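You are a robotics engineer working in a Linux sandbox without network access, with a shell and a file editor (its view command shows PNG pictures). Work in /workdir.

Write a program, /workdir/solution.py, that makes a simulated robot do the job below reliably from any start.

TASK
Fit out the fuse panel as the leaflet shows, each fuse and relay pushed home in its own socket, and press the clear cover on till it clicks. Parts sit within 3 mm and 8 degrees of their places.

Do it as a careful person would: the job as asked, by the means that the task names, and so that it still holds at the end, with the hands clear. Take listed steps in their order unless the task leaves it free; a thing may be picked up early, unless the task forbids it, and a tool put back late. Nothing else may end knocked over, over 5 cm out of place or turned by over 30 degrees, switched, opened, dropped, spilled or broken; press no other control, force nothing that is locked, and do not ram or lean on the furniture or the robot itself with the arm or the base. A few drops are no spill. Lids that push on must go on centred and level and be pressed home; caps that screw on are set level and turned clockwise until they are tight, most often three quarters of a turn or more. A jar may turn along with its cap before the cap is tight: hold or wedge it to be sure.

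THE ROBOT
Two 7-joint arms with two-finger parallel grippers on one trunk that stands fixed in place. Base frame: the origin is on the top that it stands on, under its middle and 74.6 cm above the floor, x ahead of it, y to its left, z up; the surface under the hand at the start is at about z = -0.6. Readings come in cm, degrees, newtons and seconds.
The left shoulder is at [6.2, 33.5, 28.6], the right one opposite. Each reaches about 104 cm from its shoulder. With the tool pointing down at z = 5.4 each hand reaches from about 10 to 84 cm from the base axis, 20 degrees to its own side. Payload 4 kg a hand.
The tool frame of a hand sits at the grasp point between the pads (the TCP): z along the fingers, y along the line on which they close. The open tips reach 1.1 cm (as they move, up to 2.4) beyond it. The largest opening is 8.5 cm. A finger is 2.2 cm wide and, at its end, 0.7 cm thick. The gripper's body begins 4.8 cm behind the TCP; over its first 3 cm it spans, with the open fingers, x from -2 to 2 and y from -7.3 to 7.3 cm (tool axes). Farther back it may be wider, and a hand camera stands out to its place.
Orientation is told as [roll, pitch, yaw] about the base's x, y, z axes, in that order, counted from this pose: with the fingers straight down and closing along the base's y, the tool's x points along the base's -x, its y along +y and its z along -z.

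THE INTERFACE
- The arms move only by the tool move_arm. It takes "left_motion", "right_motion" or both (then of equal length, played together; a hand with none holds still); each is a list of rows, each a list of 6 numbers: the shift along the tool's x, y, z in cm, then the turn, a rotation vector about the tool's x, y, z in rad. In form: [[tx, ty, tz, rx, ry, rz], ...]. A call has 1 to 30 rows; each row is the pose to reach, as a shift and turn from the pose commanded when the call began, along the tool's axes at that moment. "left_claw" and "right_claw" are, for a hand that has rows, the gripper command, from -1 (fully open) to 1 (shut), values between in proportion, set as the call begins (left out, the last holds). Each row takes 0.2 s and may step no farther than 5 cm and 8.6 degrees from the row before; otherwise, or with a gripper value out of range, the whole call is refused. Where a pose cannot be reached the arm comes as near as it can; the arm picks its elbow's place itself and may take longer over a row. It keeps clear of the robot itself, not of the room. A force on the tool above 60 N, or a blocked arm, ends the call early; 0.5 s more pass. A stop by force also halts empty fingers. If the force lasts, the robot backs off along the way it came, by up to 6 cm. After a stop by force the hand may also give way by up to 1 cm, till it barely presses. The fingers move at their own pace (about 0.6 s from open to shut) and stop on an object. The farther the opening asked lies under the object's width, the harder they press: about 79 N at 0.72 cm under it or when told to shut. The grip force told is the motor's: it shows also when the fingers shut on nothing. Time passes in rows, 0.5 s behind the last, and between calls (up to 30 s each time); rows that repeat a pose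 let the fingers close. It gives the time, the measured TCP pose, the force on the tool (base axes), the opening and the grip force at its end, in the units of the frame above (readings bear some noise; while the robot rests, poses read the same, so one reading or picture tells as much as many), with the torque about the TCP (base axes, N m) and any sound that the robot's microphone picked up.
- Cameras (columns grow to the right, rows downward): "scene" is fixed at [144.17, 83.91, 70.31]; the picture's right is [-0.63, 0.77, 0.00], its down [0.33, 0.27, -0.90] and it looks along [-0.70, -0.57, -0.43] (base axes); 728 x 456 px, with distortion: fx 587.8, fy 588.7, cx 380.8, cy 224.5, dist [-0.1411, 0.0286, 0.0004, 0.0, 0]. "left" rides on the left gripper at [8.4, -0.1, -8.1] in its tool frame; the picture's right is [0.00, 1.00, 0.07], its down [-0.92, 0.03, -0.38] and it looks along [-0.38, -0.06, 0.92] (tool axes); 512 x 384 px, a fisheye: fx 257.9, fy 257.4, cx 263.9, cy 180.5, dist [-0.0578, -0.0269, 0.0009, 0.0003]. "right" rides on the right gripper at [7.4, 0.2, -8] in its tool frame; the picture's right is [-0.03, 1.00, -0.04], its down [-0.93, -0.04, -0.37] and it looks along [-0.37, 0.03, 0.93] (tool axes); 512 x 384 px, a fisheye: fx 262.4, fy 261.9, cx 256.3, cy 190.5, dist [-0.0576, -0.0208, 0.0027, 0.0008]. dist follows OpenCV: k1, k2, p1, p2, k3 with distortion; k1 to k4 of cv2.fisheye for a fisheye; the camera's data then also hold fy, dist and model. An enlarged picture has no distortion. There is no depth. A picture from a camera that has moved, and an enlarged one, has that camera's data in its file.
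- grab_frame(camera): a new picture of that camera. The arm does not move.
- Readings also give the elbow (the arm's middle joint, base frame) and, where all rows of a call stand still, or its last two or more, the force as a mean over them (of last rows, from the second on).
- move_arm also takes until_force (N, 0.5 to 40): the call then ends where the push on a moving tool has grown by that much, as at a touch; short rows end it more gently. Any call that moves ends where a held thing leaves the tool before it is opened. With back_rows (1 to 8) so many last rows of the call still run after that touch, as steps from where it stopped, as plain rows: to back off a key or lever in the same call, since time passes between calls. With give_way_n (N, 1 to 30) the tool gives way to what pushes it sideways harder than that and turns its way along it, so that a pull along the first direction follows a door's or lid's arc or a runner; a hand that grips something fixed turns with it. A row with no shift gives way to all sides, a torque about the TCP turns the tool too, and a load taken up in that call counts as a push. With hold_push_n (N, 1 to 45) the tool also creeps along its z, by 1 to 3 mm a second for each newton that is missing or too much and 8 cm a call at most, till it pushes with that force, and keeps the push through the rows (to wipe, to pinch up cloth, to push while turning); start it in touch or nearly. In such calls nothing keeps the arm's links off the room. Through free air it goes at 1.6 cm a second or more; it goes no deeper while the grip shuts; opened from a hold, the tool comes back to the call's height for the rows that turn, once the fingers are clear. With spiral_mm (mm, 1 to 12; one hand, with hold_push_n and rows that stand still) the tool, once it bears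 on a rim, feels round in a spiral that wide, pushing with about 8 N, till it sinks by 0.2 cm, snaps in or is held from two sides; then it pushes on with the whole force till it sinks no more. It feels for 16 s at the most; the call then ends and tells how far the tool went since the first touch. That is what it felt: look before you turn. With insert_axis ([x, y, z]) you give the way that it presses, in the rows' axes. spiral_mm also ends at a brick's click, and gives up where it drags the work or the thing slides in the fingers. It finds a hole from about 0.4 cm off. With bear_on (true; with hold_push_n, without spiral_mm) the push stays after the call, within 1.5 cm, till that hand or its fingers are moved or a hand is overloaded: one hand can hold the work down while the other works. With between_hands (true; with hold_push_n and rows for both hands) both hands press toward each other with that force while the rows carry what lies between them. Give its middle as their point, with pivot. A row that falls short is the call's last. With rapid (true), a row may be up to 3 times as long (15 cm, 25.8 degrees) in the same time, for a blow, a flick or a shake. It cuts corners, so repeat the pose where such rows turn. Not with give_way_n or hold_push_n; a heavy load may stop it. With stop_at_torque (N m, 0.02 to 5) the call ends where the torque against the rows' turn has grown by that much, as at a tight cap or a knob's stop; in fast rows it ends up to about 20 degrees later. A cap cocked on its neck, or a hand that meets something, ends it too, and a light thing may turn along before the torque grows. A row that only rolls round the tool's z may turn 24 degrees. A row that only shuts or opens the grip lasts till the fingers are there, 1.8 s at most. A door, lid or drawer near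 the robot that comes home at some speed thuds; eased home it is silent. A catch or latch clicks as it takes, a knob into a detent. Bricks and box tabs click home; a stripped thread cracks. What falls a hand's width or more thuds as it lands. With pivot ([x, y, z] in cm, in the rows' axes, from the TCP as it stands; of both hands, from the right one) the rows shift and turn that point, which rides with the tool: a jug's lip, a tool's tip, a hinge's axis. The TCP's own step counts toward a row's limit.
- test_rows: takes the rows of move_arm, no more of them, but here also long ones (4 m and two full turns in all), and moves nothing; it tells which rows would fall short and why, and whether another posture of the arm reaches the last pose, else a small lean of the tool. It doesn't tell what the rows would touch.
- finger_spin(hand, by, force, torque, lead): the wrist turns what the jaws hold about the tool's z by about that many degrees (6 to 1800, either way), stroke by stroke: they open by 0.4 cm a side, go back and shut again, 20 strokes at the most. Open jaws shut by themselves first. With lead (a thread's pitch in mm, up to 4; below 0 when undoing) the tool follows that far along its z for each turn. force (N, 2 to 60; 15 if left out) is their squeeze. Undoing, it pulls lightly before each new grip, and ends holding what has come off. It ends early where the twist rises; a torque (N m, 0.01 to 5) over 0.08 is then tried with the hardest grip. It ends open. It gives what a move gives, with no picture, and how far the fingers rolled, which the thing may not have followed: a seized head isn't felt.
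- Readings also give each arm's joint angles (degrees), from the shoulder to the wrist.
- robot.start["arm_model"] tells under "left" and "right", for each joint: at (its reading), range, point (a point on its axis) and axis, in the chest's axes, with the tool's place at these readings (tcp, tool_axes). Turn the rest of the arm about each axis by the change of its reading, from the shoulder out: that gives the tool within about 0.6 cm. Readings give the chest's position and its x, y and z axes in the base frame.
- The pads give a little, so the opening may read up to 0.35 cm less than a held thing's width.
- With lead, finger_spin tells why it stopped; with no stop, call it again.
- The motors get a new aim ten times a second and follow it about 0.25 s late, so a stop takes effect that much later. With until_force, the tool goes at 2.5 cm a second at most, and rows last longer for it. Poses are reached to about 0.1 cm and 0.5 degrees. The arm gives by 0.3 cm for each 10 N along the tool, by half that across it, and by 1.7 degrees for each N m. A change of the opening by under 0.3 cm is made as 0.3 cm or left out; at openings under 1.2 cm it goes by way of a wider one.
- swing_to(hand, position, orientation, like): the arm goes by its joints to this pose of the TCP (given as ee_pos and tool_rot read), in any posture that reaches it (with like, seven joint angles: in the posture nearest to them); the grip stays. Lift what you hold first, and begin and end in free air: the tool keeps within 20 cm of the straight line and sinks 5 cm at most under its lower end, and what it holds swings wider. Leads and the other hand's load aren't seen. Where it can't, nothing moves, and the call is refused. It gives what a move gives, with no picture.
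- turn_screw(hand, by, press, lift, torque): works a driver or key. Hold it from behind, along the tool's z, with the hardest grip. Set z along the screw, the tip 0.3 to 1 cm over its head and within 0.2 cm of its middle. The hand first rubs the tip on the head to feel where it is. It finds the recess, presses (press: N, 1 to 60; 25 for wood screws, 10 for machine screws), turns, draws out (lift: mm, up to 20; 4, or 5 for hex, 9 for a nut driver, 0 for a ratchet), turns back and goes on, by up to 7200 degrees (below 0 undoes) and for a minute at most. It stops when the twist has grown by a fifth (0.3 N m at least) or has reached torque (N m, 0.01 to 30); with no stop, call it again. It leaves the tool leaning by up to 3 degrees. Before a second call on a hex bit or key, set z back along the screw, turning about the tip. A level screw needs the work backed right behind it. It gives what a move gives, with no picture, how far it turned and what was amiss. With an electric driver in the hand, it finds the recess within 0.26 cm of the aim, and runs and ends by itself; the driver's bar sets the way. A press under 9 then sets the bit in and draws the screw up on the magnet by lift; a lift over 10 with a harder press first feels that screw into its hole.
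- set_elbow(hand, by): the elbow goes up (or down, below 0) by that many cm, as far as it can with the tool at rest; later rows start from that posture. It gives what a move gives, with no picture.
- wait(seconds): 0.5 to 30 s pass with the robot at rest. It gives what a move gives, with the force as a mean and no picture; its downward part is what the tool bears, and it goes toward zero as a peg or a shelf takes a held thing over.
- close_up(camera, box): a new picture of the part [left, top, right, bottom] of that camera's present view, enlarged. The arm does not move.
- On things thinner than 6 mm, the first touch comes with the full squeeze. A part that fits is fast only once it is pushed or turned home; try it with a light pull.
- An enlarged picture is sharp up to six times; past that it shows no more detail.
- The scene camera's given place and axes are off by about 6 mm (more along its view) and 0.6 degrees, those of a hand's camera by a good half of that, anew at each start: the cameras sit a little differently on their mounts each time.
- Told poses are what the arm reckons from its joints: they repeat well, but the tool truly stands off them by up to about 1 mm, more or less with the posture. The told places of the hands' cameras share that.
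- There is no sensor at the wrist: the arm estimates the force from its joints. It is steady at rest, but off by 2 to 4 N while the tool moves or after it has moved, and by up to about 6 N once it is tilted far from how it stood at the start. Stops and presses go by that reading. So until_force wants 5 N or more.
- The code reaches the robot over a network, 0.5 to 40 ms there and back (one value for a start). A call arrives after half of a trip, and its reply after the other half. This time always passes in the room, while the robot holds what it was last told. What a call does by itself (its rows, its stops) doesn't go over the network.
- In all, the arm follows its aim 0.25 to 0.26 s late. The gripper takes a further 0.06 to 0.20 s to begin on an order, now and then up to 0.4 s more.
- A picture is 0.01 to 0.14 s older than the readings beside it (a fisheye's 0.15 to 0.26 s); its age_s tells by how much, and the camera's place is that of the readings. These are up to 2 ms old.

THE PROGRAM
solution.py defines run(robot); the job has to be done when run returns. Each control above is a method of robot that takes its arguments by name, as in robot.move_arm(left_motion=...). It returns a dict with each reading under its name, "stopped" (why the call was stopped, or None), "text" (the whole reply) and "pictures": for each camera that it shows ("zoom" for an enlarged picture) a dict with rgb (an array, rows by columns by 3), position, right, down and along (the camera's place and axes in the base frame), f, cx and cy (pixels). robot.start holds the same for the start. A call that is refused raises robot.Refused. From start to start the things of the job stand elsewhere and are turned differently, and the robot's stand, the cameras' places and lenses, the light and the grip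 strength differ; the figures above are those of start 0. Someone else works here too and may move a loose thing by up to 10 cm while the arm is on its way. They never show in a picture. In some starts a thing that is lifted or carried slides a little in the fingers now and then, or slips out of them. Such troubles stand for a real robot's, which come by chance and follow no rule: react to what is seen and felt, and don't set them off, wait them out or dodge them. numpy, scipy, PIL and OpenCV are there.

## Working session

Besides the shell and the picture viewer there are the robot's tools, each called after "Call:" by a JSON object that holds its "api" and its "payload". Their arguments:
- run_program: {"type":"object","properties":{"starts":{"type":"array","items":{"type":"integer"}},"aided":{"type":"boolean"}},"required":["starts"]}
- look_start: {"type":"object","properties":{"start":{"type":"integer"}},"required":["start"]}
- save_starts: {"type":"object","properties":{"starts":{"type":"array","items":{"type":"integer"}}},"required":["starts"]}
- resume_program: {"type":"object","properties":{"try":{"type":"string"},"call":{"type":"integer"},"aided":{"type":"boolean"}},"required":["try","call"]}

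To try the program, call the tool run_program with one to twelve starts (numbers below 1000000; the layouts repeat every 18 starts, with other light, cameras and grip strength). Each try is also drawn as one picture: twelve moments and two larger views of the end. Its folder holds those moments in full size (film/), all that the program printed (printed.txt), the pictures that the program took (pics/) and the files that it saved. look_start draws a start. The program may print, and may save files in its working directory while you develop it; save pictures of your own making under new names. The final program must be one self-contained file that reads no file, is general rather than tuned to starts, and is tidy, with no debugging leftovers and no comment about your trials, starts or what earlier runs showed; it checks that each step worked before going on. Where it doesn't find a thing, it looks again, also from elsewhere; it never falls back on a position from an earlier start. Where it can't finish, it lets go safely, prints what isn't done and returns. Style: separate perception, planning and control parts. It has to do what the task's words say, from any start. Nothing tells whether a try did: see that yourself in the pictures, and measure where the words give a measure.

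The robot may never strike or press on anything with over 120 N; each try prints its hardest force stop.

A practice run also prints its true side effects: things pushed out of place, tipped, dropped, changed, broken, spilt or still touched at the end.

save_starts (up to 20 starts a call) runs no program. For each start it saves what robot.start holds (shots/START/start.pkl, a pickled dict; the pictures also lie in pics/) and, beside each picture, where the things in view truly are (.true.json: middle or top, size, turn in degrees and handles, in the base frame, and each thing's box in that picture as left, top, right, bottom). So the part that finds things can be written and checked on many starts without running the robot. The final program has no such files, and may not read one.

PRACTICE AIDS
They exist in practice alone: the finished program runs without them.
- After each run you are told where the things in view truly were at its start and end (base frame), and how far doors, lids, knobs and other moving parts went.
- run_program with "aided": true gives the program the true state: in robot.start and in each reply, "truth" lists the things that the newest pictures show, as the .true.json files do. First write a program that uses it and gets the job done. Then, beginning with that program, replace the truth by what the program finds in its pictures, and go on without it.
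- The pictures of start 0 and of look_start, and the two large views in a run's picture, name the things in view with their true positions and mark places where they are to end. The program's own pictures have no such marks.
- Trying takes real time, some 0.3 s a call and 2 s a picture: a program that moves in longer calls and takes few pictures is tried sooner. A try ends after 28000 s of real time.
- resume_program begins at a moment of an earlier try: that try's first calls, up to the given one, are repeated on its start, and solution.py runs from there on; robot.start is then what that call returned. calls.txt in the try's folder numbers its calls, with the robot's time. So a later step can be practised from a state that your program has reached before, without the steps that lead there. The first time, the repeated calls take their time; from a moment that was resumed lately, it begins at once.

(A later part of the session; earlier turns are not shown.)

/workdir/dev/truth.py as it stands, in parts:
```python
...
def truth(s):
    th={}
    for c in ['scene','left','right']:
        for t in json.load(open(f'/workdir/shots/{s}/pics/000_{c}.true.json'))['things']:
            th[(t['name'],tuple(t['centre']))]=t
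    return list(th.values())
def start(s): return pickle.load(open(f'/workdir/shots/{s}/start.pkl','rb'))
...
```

View /workdir/pics/m1.png

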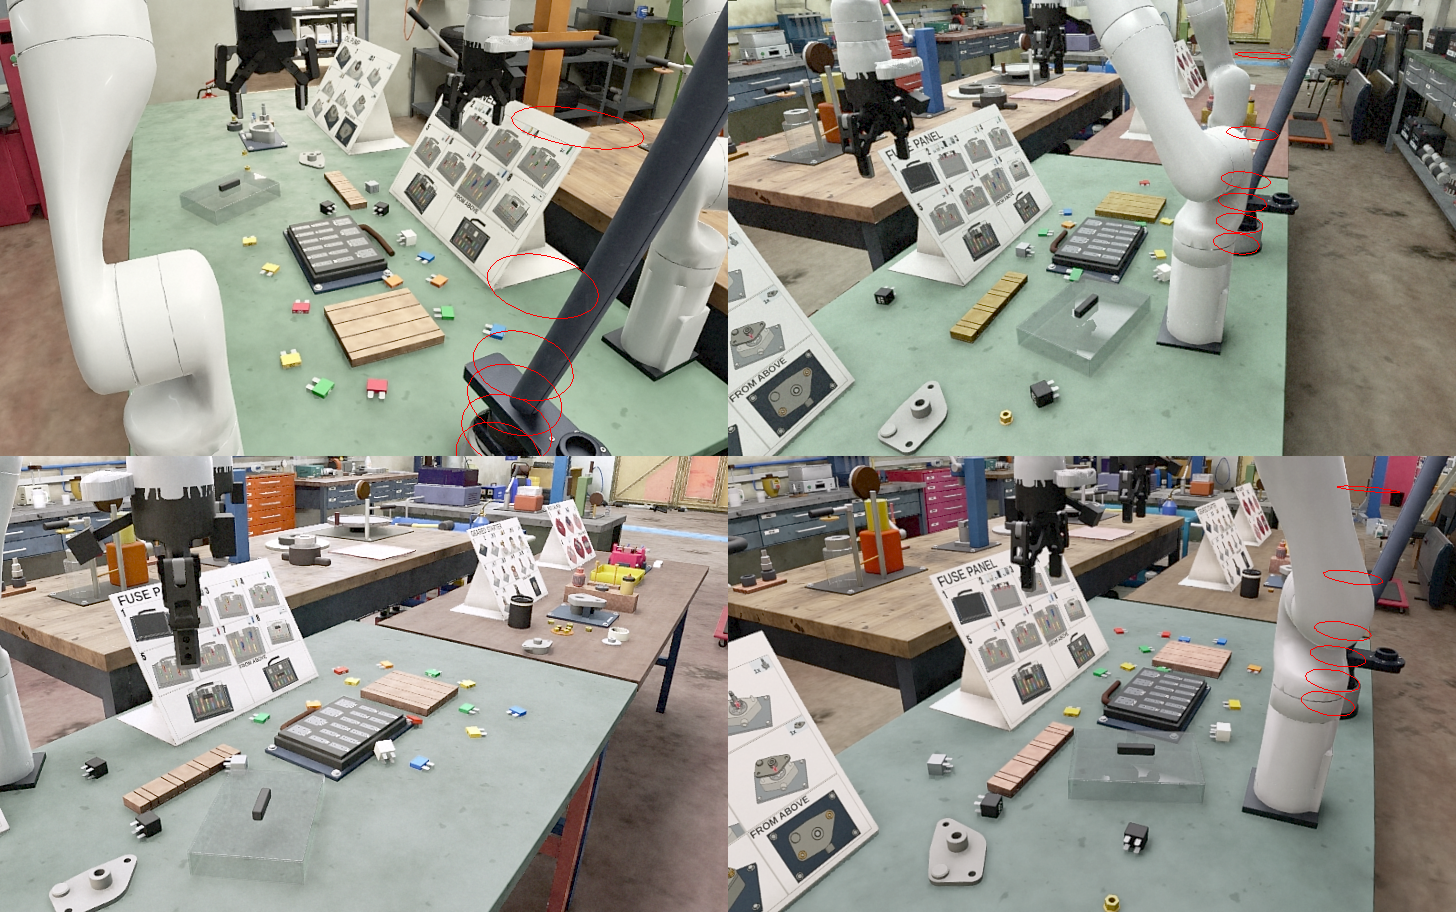

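```bash
cd /workdir; ls; ls dev runs; cat dev/base.py dev/kin0.py dev/truth.py dev/mont.py
```

```text
dev
pics
runs
shots
solution.py
start0
dev:
base.py
cal0.pkl
e1.py
e2.py
e3.py
e4.py
e5.py
e6.py
kin0.py
mont.py
mp.py
t1.py
t2.py
t3.py
truth.py

runs:
002_start0
003_start0
004_start0
005_start0
006_start0
007_start0
008_start0
009_start0
import numpy as np, cv2, pickle
from scipy.spatial.transform import Rotation as Rot
DOWN = np.diag([-1.0, 1.0, -1.0])
def rpy_to_R(rpy): return Rot.from_euler('xyz', rpy, degrees=True).as_matrix() @ DOWN
def R_to_rpy(R): return Rot.from_matrix(R @ DOWN.T).as_euler('xyz', degrees=True)
class Arm:
    def __init__(s, robot, side):
        s.r, s.side = robot, side
        s.take(robot.start); s.p, s.R = s.mp.copy(), s.mR.copy()
    def take(s, rep):
        s.rep = rep
        s.mp = np.array(rep[s.side+'_ee_pos']); s.mR = rpy_to_R(rep[s.side+'_tool_rot'])
    def rows(s, p, R, step=4.0, ang=7.5):
        d = s.R.T @ (np.array(p, float) - s.p); rv = Rot.from_matrix(s.R.T @ R).as_rotvec()
        n = max(1, int(np.ceil(np.linalg.norm(d)/step)), int(np.ceil(np.degrees(np.linalg.norm(rv))/ang)))
        return [list(map(float, np.r_[d, rv]*(k+1)/n)) for k in range(n)]
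    def go(s, p, R=None, claw=None, step=4.0, hold=0, **kw):
        R = s.R if R is None else R
        rows = s.rows(p, R, step); rows += [rows[-1]]*hold
        a = {s.side+'_motion': rows}
        if claw is not None: a[s.side+'_claw'] = claw
        rep = s.r.move_arm(**a, **kw); s.take(rep)
        s.p, s.R = np.array(p, float), R
        if rep['stopped']: s.p, s.R = s.mp.copy(), s.mR.copy()
        return rep
def dump(name, pic):
    pickle.dump(pic, open(name+'.pkl','wb'))
class Kin:
    def __init__(s, start, side):
        m = start['arm_model'][side]
        C = np.array(start['chest axes']).T; c = np.array(start['chest position'])
        s.at = np.radians(m['at']); s.lim = np.radians(m['range'])
        s.pt = np.array(m['point']) @ C.T + c
        ax = np.array(m['axis']) @ C.T; s.ax = ax/np.linalg.norm(ax,axis=1)[:,None]
        s.tcp = np.array(start[side+'_ee_pos']); s.R0 = rpy_to_R(start[side+'_tool_rot'])
    def fk(s, q):
        q = np.atleast_2d(q); n = len(q)
        R = np.tile(np.eye(3),(n,1,1)); t = np.zeros((n,3)); P=[]; A=[]
        for j in range(7):
            p = R@s.pt[j]+t; P.append(p); A.append(R@s.ax[j])
            R = R@Rot.from_rotvec(np.outer(q[:,j]-s.at[j], s.ax[j])).as_matrix()
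            t = p - R@s.pt[j]
        return R@s.tcp+t, R@s.R0, np.stack(P,1), np.stack(A,1)
    def ik(s, p, R, near=None):
        rng = np.random.default_rng(0)
        q = rng.uniform(s.lim[:,0]*.8, s.lim[:,1]*.8, (300,7))
        for it in range(40):
            tp,tR,P,A = s.fk(q)
            e = np.c_[(p-tp)/30, Rot.from_matrix(R@tR.transpose(0,2,1)).as_rotvec()]
            J = np.concatenate([np.cross(A, tp[:,None]-P)/30, A],2).transpose(0,2,1)
            dq = (J.transpose(0,2,1)@np.linalg.solve(J@J.transpose(0,2,1)+1e-3*np.eye(6), e[...,None]))[...,0]
            dq /= np.maximum(1,np.abs(dq).max(1)/.5)[:,None]
            q = np.clip(q+dq, s.lim[:,0], s.lim[:,1])
        ok = np.linalg.norm(e,axis=1)<1e-3
        mar = np.minimum(q-s.lim[:,0], s.lim[:,1]-q).min(1)
        cost = -P[:,3,2]/20 - 5*np.minimum(mar,.5) + (0 if near is None else .15*np.abs(q-near).sum(1))
        cost[~ok]=1e9
        return q[cost.argmin()] if ok.any() else None
def swing(a, K, p, R):
    q0 = np.radians(a.rep[a.side+'_joint angles']); q = K.ik(np.array(p,float), R, q0)
    if q is None: print('no ik', p); return False
    try: rep = a.r.swing_to(hand=a.side, position=list(map(float,p)), orientation=list(map(float,R_to_rpy(R))), like=list(map(float,np.degrees(q))))
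    except a.r.Refused as e: print('refused', e); return False
    a.take(rep); a.p, a.R = np.array(p,float), R
    print('swing', rep['time'], np.degrees(q).round(), rep[a.side+'_joint angles'], (a.mp-p).round(2), Rot.from_matrix(a.mR@R.T).as_rotvec(degrees=True).round(2), rep['stopped'])
    return True
def project(pic, X):
    X = np.atleast_2d(X)-pic['position']; c = X@np.array([pic['right'],pic['down'],pic['along']]).T
    m = pic.get('model'); fy = pic.get('fy',pic['f'])
    if m=='fisheye':
        r=np.hypot(c[:,0],c[:,1]); th=np.arctan2(r,c[:,2]); k=pic['dist']
        u=c[:,:2]*(th*(1+k[0]*th**2+k[1]*th**4+k[2]*th**6+k[3]*th**8)/np.maximum(r,1e-9))[:,None]
    else:
        u=c[:,:2]/c[:,2:]
        if m=='radial':
            r2=(u**2).sum(1,keepdims=True); k=pic['dist']; u=u*(1+k[0]*r2+k[1]*r2**2)
    return u*[pic['f'],fy]+[pic['cx'],pic['cy']]
def campic(robot, a):
    s=robot.start; p=dict(s['pictures'][a.side]); D=a.mR@rpy_to_R(s[a.side+'_tool_rot']).T
    p['position']=a.mp+D@(p['position']-s[a.side+'_ee_pos'])
    for k in ('right','down','along'): p[k]=D@p[k]
    return p
N=[0]
def zoom(robot, a, X, rad, name=None):
    pic = robot.start['pictures']['scene'] if a is None else campic(robot,a)
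    u = project(pic, np.array(X,float))[0]; h = pic['f']*rad/np.linalg.norm(X-pic['position'])
    H,W = pic['rgb'].shape[:2]
    r = robot.close_up(camera='scene' if a is None else a.side, box=[float(v) for v in (max(0,u[0]-h),max(0,u[1]-h),min(W,u[0]+h),min(H,u[1]+h))])
    z = r['pictures']['zoom']; N[0]+=1
    if a is not None: z['tool']=(a.mp,a.mR); z['side']=a.side
    dump(f'z{N[0]:02d}_{name}', z); return z
def look(robot, a, K, X, dist, yaw, tilt=0):
    s=robot.start; p=s['pictures'][a.side]; R0=rpy_to_R(s[a.side+'_tool_rot']); c=R0.T@(p['position']-s[a.side+'_ee_pos'])
    R = rpy_to_R([0,10-tilt,yaw]); d = R@np.array([-np.sin(.1745),0,np.cos(.1745)])
    return swing(a,K,np.array(X)-d*dist-R@c,R)
def claw(w): return 1-2*w/8.5
def tilted(heading, theta, cam_up=True):
    """fingers point down and towards heading by theta"""
    d=np.array([np.cos(np.radians(heading)),np.sin(np.radians(heading)),0]); t=np.radians(theta); Z=np.array([0,0,1.])
    z=-np.cos(t)*Z+np.sin(t)*d; x=(np.cos(t)*d+np.sin(t)*Z)*(1 if cam_up else -1)
    return np.array([x,np.cross(z,x),z]).T
def show(a,tag=''):
    r=a.rep; s=a.side
    print(tag,r['time'],r[s+'_ee_pos'],r[s+'_tool_rot'],'F',r[s+'_force'],'op',r[s+'_opening'],r[s+'_finger_force'],r['stopped'],[l for l in r['text'].split('\n') if not l.startswith(('left_','right_','chest','time','left joints','right joints'))])
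import json,pickle,numpy as np
def truth(s):
    th={}
    for c in ['scene','left','right']:
        for t in json.load(open(f'/workdir/shots/{s}/pics/000_{c}.true.json'))['things']:
            th[(t['name'],tuple(t['centre']))]=t
    return list(th.values())
def start(s): return pickle.load(open(f'/workdir/shots/{s}/start.pkl','rb'))
ALL=list(range(36))+[38,56]
import sys, cv2, numpy as np
def mont(files, out, cols, scale=1.0, label=True):
    ims=[cv2.imread(f) if isinstance(f,str) else f for f in files]
    ims=[cv2.resize(i,None,fx=scale,fy=scale,interpolation=cv2.INTER_CUBIC if scale>1 else cv2.INTER_AREA) for i in ims]
    h=max(i.shape[0] for i in ims); w=max(i.shape[1] for i in ims)
    rows=(len(ims)+cols-1)//cols
    M=np.zeros((rows*h,cols*w,3),np.uint8)
    for k,i in enumerate(ims):
        r,c=divmod(k,cols); M[r*h:r*h+i.shape[0],c*w:c*w+i.shape[1]]=i
        if label and isinstance(files[k],str): cv2.putText(M,files[k][-28:],(c*w+3,r*h+12),0,0.4,(0,255,255),1)
    cv2.imwrite(out,M)
if __name__=='__main__':
    mont(sys.argv[4:],sys.argv[1],int(sys.argv[2]),float(sys.argv[3]))
```

View /workdir/start0/pics/000_scene.png

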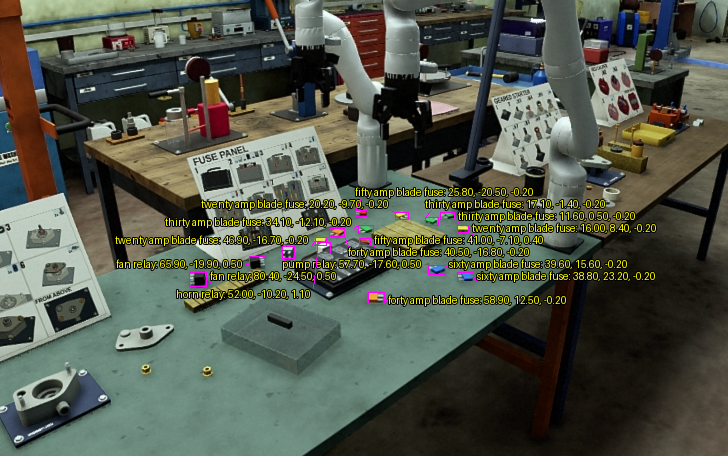

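```bash
cd /workdir; ls runs/003_start0 runs/004_start0; cat dev/mp.py; cat dev/t1.py; rm -f /tmp/m.png; python dev/mp.py /tmp/m.png 6 0.5 runs/003_start0/z*.pkl
```

```text
runs/003_start0:
calls.txt
film
film.png
pics
printed.txt
solution.py
z01_leaf.pkl
z02_leaf.pkl
z03_leaf.pkl
z04_leaf.pkl
z05_panel.pkl
z06_panelq.pkl
z07_panelq.pkl
z08_panelq.pkl
z09_panelq.pkl
z10_panel.pkl
z11_panel.pkl
z12_panel.pkl
z13_panel.pkl
z14_panel.pkl
z15_panel.pkl
z16_cover.pkl
z17_cover.pkl
z18_fuse.pkl
z19_fuse.pkl
z20_relay.pkl
z21_relay.pkl
z22_grip.pkl
z23_grip.pkl
z24_grip.pkl
z25_tips.pkl

runs/004_start0:
calls.txt
film
film.png
pics
printed.txt
solution.py
z01_open.pkl
z02_open.pkl
z03_mid.pkl
z04_panel.pkl
z05_panel.pkl
z06_panel.pkl
z07_panel.pkl
z08_early.pkl
z09_panel.pkl
z10_early.pkl
z11_panel.pkl
z12_early.pkl
z13_panel.pkl
z14_early.pkl
z15_panel.pkl
z16_early.pkl
z17_panel.pkl
z18_rack.pkl
z19_rackz.pkl
z20_rack.pkl
z21_rackz.pkl
z22_pre.pkl
z23_soft.pkl
z24_held.pkl
z25_held.pkl
import sys,pickle,cv2; sys.path.insert(0,'/workdir/dev')
from mont import mont
mont([pickle.load(open(f,'rb'))['rgb'][...,::-1].copy() for f in sys.argv[4:]],sys.argv[1],int(sys.argv[2]),float(sys.argv[3]))
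exec(open('dev/base.py').read()); exec(open('dev/kin0.py').read())
import glob
from scipy.optimize import least_squares
from scipy import ndimage as ndi
np.set_printoptions(precision=3,suppress=True,linewidth=200)
V=[pickle.load(open(f,'rb')) for f in sorted(glob.glob('runs/003_start0/z*panel*.pkl'))]
V+= [pickle.load(open('runs/002_start0/panel.pkl','rb')), pickle.load(open('shots/0/start.pkl','rb'))['pictures']['left']]
V+= [pickle.load(open(f,'rb')) for f in sorted(glob.glob('runs/004_start0/z*panel*.pkl'))+sorted(glob.glob('runs/004_start0/z*early*.pkl'))]
def ortho(p,c,yaw,w,h,res):
    X,Y=np.meshgrid(np.arange(-w,w,res),np.arange(h,-h,-res)); a=np.radians(yaw)
    P=np.stack([c[0]+X*np.cos(a)-Y*np.sin(a),c[1]+X*np.sin(a)+Y*np.cos(a),X*0+c[2]],-1)
    u=project(p,P.reshape(-1,3)).reshape(*X.shape,2).astype(np.float32)
    return cv2.remap(p['rgb'],u[...,0],u[...,1],cv2.INTER_LINEAR),P
yaw=175.77
o,P=ortho(V[0],[52,0,3.2],yaw,12,9,.03)
g=cv2.GaussianBlur(o.mean(2),(0,0),1); m=ndi.binary_fill_holes((g<100))&(g>100); m=ndi.binary_fill_holes(m); m=cv2.morphologyEx(m.astype(np.uint8),cv2.MORPH_OPEN,np.ones((35,35)))
n,l,st,ce=cv2.connectedComponentsWithStats(m)
pads=[(P[int(c[1]),int(c[0])],s[2]*.015,s[3]*.015) for s,c in zip(st[1:],ce[1:]) if 2.2<s[3]*.03<3.9]
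pads=[(c+np.array([-np.sin(np.radians(yaw)),np.cos(np.radians(yaw)),0])*(hh-1.45),hw,1.45) for c,hw,hh in pads]
print(len(pads), (st[1:,2:4]*.03).T)
a=np.radians(yaw); ex=np.array([np.cos(a),np.sin(a),0]); ey=np.array([-np.sin(a),np.cos(a),0])
def meas(p,c,hw,hh,rng):
    g=np.minimum(p['rgb'].astype(float).mean(2),135); t=np.arange(-rng,rng+.001,.01); out=[]
    for nrm,tan,d,l in((ex,ey,hw,hh),(-ex,ey,hw,hh),(ey,ex,hh,hw),(-ey,ex,hh,hw)):
        Q=c+nrm*(d+t[:,None,None])+tan*np.linspace(-l+.2,l-.2,20)[None,:,None]
        u=project(p,Q.reshape(-1,3))
        if u.min()<1 or u.max()>510: return None
        pr=ndi.map_coordinates(g,u.T[::-1],order=1).reshape(len(t),-1).mean(1)
        dd=-ndi.gaussian_filter1d(pr,2,order=1); k=np.clip(dd.argmax(),1,len(t)-2)
        out.append(t[k]+.01*.5*(dd[k-1]-dd[k+1])/min(-1e-6,dd[k-1]-2*dd[k]+dd[k+1]))
    return c+ex*(out[0]-out[1])/2+ey*(out[2]-out[3])/2, hw+(out[0]+out[1])/2, hh+(out[2]+out[3])/2
def corr(p,x):
    q=dict(p); M=np.array([p['right'],p['down'],p['along']]).T
    q['position']=p['position']+M@x[:3]; M=M@Rot.from_rotvec(x[3:6]/57.3).as_matrix(); q['right'],q['down'],q['along']=M.T
    q['cx']=p['cx']+x[6]; q['cy']=p['cy']+x[6]; q['f']=p['f']*(1+x[7]/100); return q
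x=pickle.load(open("dev/cal0.pkl","rb"))[0]#,3.2,np.array([p[0][:2] for p in pads]).ravel()]
pads=[(np.r_[c,0],1.29 if k<4 else .605,1.465) for k,c in enumerate(x[9:].reshape(-1,2)/1.063)]
for it in range(5):
    obs=[]; C=np.c_[x[9:].reshape(-1,2),np.full(len(pads),x[8])]; sz=[]
    o0,_=ortho(corr(V[0],x),[*C.mean(0)[:2],x[8]],yaw,7.5,5,.03)
    for i,p in enumerate(V):
        q=corr(p,x); sh=np.zeros(3)
        if it<2 and i>4:
            o1,_=ortho(q,[*C.mean(0)[:2],x[8]],yaw,8.7,6.2,.03); r=cv2.matchTemplate(o1,o0,cv2.TM_CCOEFF_NORMED); _,_,_,lc=cv2.minMaxLoc(r); sh=ex*(lc[0]*.03-1.2)-ey*(lc[1]*.03-1.2)
        for k,(c,hw,hh) in enumerate(pads):
            sc=np.ptp(C@ex)/np.ptp(np.array([p_[0] for p_ in pads])@ex); r=meas(q,C[k]+sh,hw*sc,hh*sc,.2)
            if r is not None: obs.append((i,k,project(q,r[0])[0])); sz.append(r[1:])
    I=np.array([o[0] for o in obs]);Kk=np.array([o[1] for o in obs]);U=np.array([o[2] for o in obs])
    def res(x):
        C=np.c_[x[9:].reshape(-1,2),np.full(len(pads),x[8])]
        return np.concatenate([(project(corr(p,x),C[Kk[I==i]])-U[I==i]).ravel()/p['f']*30 for i,p in enumerate(V)]+[x[:8]*[.01,.01,.01,.01,.01,.01,1,1]])
    x=least_squares(res,x,loss='soft_l1',f_scale=.02).x; print(x[:9],res(x).std())
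r=res(x)[:-8].reshape(-1,2)
for i in range(len(V)): print(i,r[I==i].mean(0),r[I==i].std(0))
sz=np.array(sz); print(np.median(sz[sz[:,0]<.9],0),np.median(sz[sz[:,0]>.9],0))
C=np.c_[x[9:].reshape(-1,2),np.full(len(pads),x[8])]; print(C.mean(0)); print(np.c_[(C-C.mean(0))@ex,(C-C.mean(0))@ey].T)
pickle.dump((x,C),open('dev/cal0.pkl','wb'))
o,P=ortho(corr(V[0],x),C.mean(0),yaw,11,10,.02)
for k in range(-10,11):
    cv2.line(o,(550+50*k,0),(550+50*k,8 if k%5 else 20),(255,255,0)); cv2.line(o,(0,500+50*k),(8 if k%5 else 20,500+50*k),(255,255,0))
o2=np.vstack([ortho(corr(V[j],x),C[np.argmax((C-C.mean(0))@(ex-ey))],yaw,1.25,2.5,.005)[0] for j in (2,)])
cv2.imwrite('pics/m1.png',np.hstack([o,o2])[...,::-1])

q=[corr(pickle.load(open(f,'rb')),x) for f in sorted(glob.glob('runs/004_start0/z*rack.pkl'))]
for z in (.6,.8,1.0):
  for p in q:
    out=[]
    for y in (-2,4):
        xs=np.arange(20,38,.01); u=project(p,np.c_[xs,xs*0+y,xs*0+z]); pr=ndi.map_coordinates(p['rgb'][...,0].astype(float),u.T[::-1],order=1)
        l,n=ndi.label(pr<105); out.append([(round(xs[l==k].mean(),3).item(),int((l==k).sum())) for k in range(1,n+1) if 10<(l==k).sum()<40])
    print(z,out)
```

View /tmp/m.png

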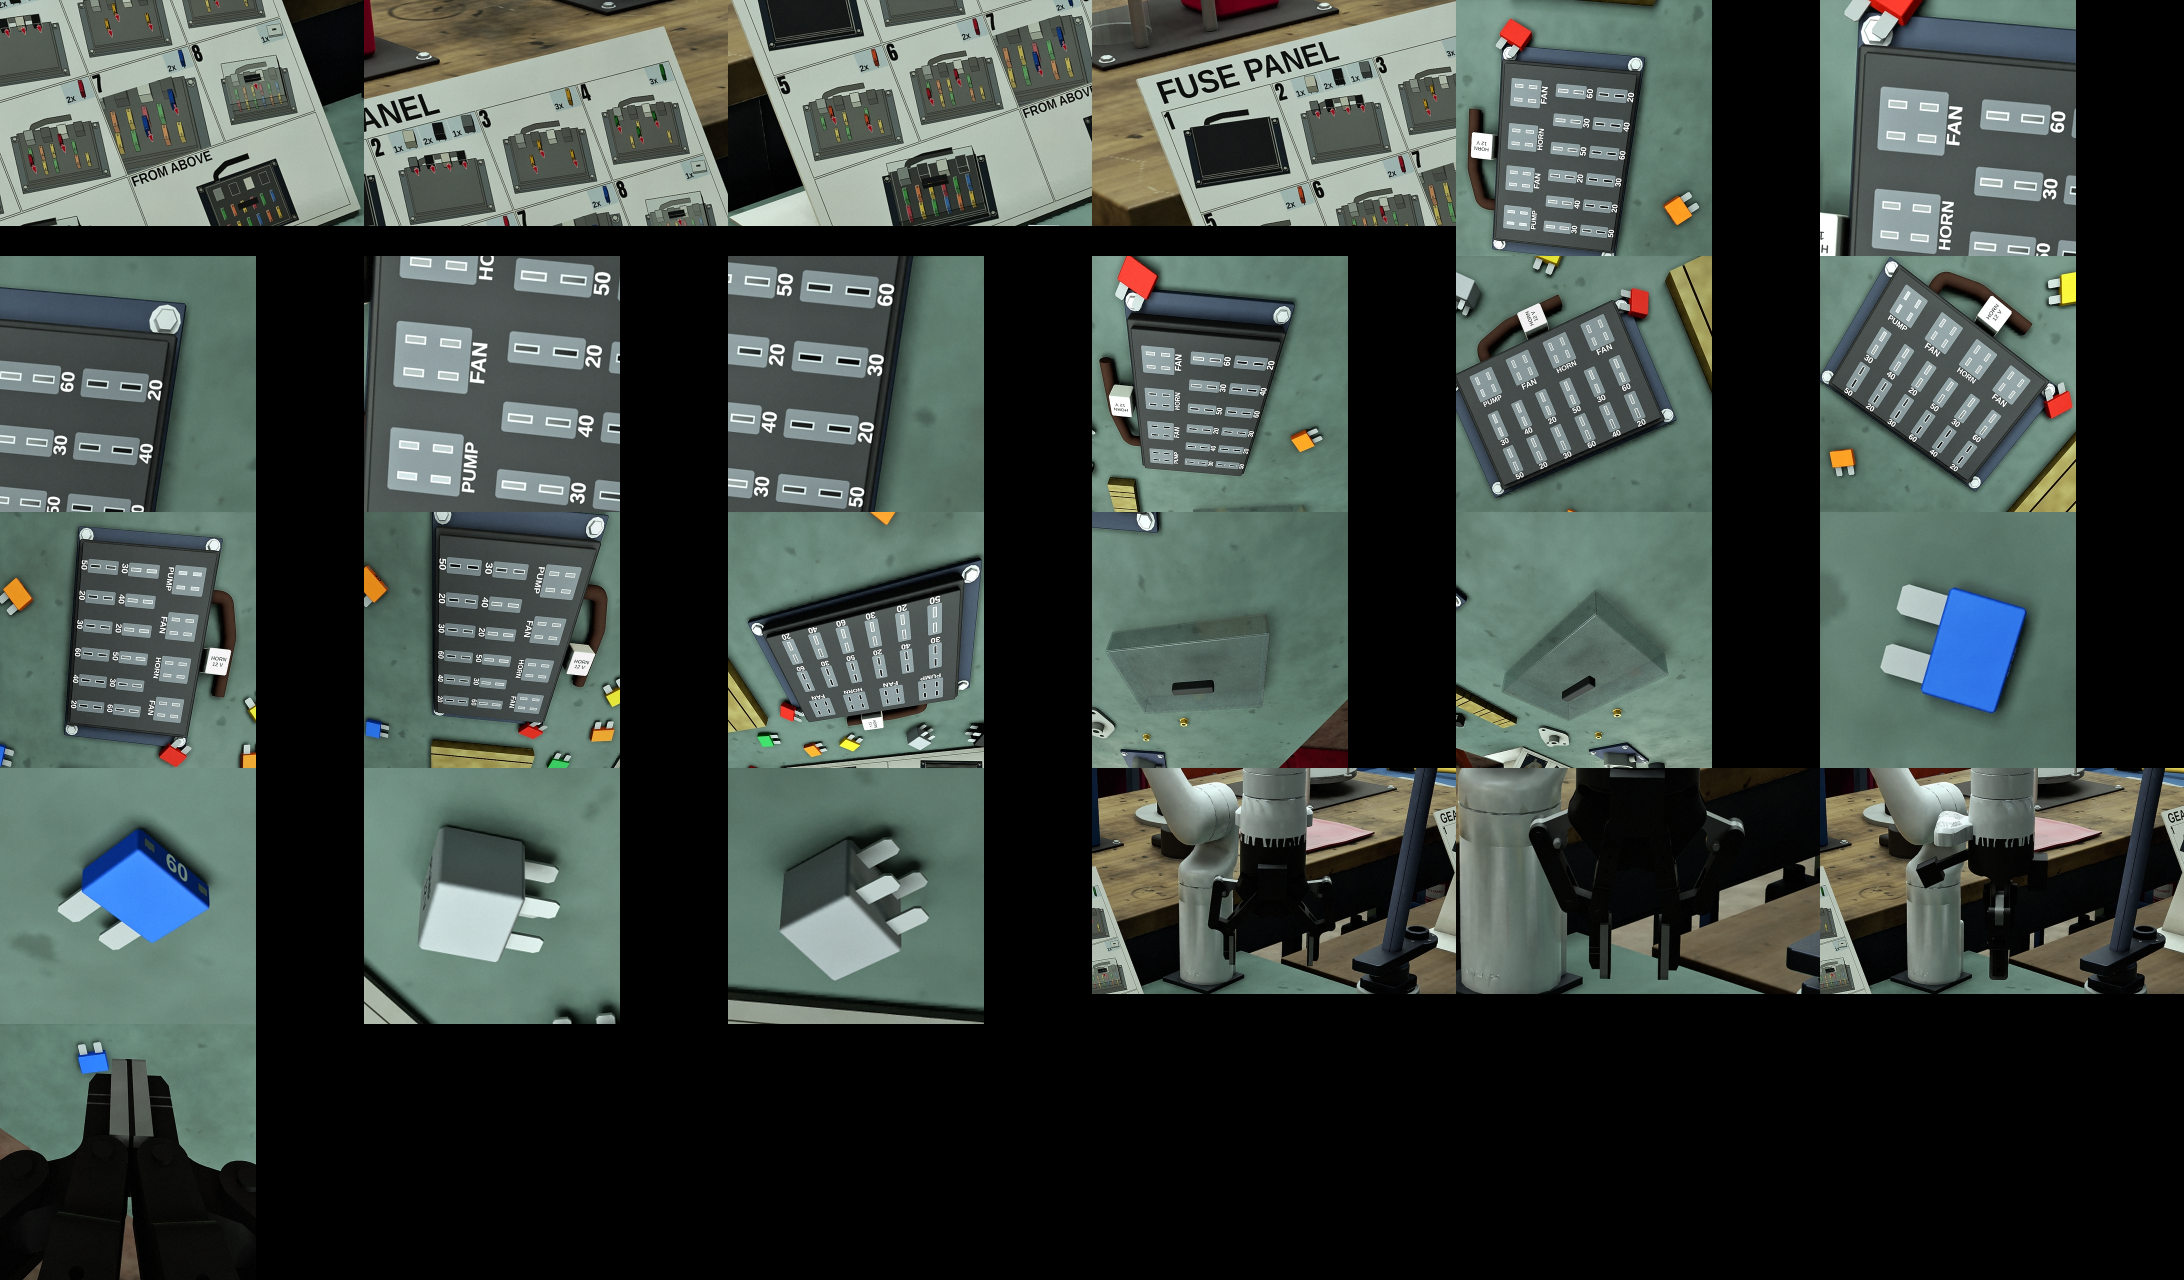

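```bash
cd /workdir; rm -f /tmp/m.png; python dev/mont.py /tmp/m.png 3 0.85 $(for s in 1 2 4 5 9 12 3 7 8; do echo shots/$s/pics/000_scene.png; done); python - <<'E'
import sys; sys.path.insert(0,'dev')
from truth import *
print(truth(0)[0])
for s in range(18):
    T=truth(s); st=start(s)
    zs=[t['centre'][2] for t in T if 'fuse' in t['name']]; z0=np.median(zs)
    odd=[(t['name'].split()[0],t['centre'][:2],round(t['centre'][2]-z0+.43,2),t.get('tilt')) for t in T if abs(t.get('tilt',0)-90)>2 or t['centre'][2]-z0>(.1 if 'fuse' in t['name'] else 1.05)]
    print(s,len(T),np.round(st['left_ee_pos']),np.round(st['right_ee_pos']),str(odd).replace('np.float64',''))
E
```

```text
{'name': 'fifty amp blade fuse', 'centre': [41.0, -7.1, 0.4], 'size': [0.8, 2.8, 3.3], 'yaw': 175.0, 'tilt': 106, 'foot_top_z': [-0.6, 1.5], 'box': [348, 146, 368, 169]}
0 16 [45.  9. 33.] [ 37. -27.  34.] [('fifty', [41.0, -7.1], (1.03), 106), ('horn', [52.0, -10.2], (1.73), 0)]
1 16 [46. 53. 26.] [45.  8. 29.] [('twenty', [66.1, 27.7], (0.63), 98), ('twenty', [43.1, 21.7], (1.13), 90)]
2 16 [44. 61. 25.] [38.  1. 31.] [('fifty', [76.5, 33.7], (1.13), 106)]
3 16 [44. 12. 28.] [ 38. -26.  33.] [('thirty', [34.6, -7.2], (1.03), 112)]
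4 16 [39. 50. 34.] [37.  3. 31.] []
5 16 [58. 37. 26.] [45. -8. 34.] [('thirty', [30.5, 23.2], (0.93), 90), ('sixty', [32.5, -1.5], (1.03), 114)]
6 16 [44. 61. 30.] [38.  2. 24.] [('twenty', [45.3, 32.7], (0.63), 99)]
7 16 [44. 12. 32.] [ 47. -27.  24.] [('forty', [39.4, -6.2], (0.63), 99)]
8 16 [41. 21. 34.] [ 44. -14.  31.] [('thirty', [35.5, 0.0], (0.83), 90)]
9 16 [50. 46. 32.] [38. -1. 25.] [('twenty', [35.5, 13.5], (1.43), 49), ('fifty', [33.6, 4.3], (0.63), 100), ('horn', [31.0, 30.3], (1.53), 90)]
10 16 [44. 57. 33.] [38.  3. 25.] [('fan', [50.9, 21.1], (1.93), 90)]
11 16 [44. 13. 26.] [ 46. -29.  35.] []
12 16 [47. 27. 26.] [ 45. -11.  30.] []
13 16 [42. 49. 33.] [45.  8. 26.] []
14 16 [52. 16. 25.] [ 50. -20.  29.] [('twenty', [40.7, -4.5], (1.03), 113)]
15 16 [44. 15. 29.] [ 54. -35.  29.] [('thirty', [38.8, -0.9], (1.23), 102), ('twenty', [33.1, 5.4], (2.23), 0)]
16 16 [44. 12. 30.] [ 48. -25.  26.] [('thirty', [50.7, -13.5], (1.03), 51), ('fan', [67.6, -5.1], (1.63), 98)]
17 16 [49. 23. 26.] [ 45. -10.  28.] [('forty', [33.7, -2.8], (0.93), 77)]
```

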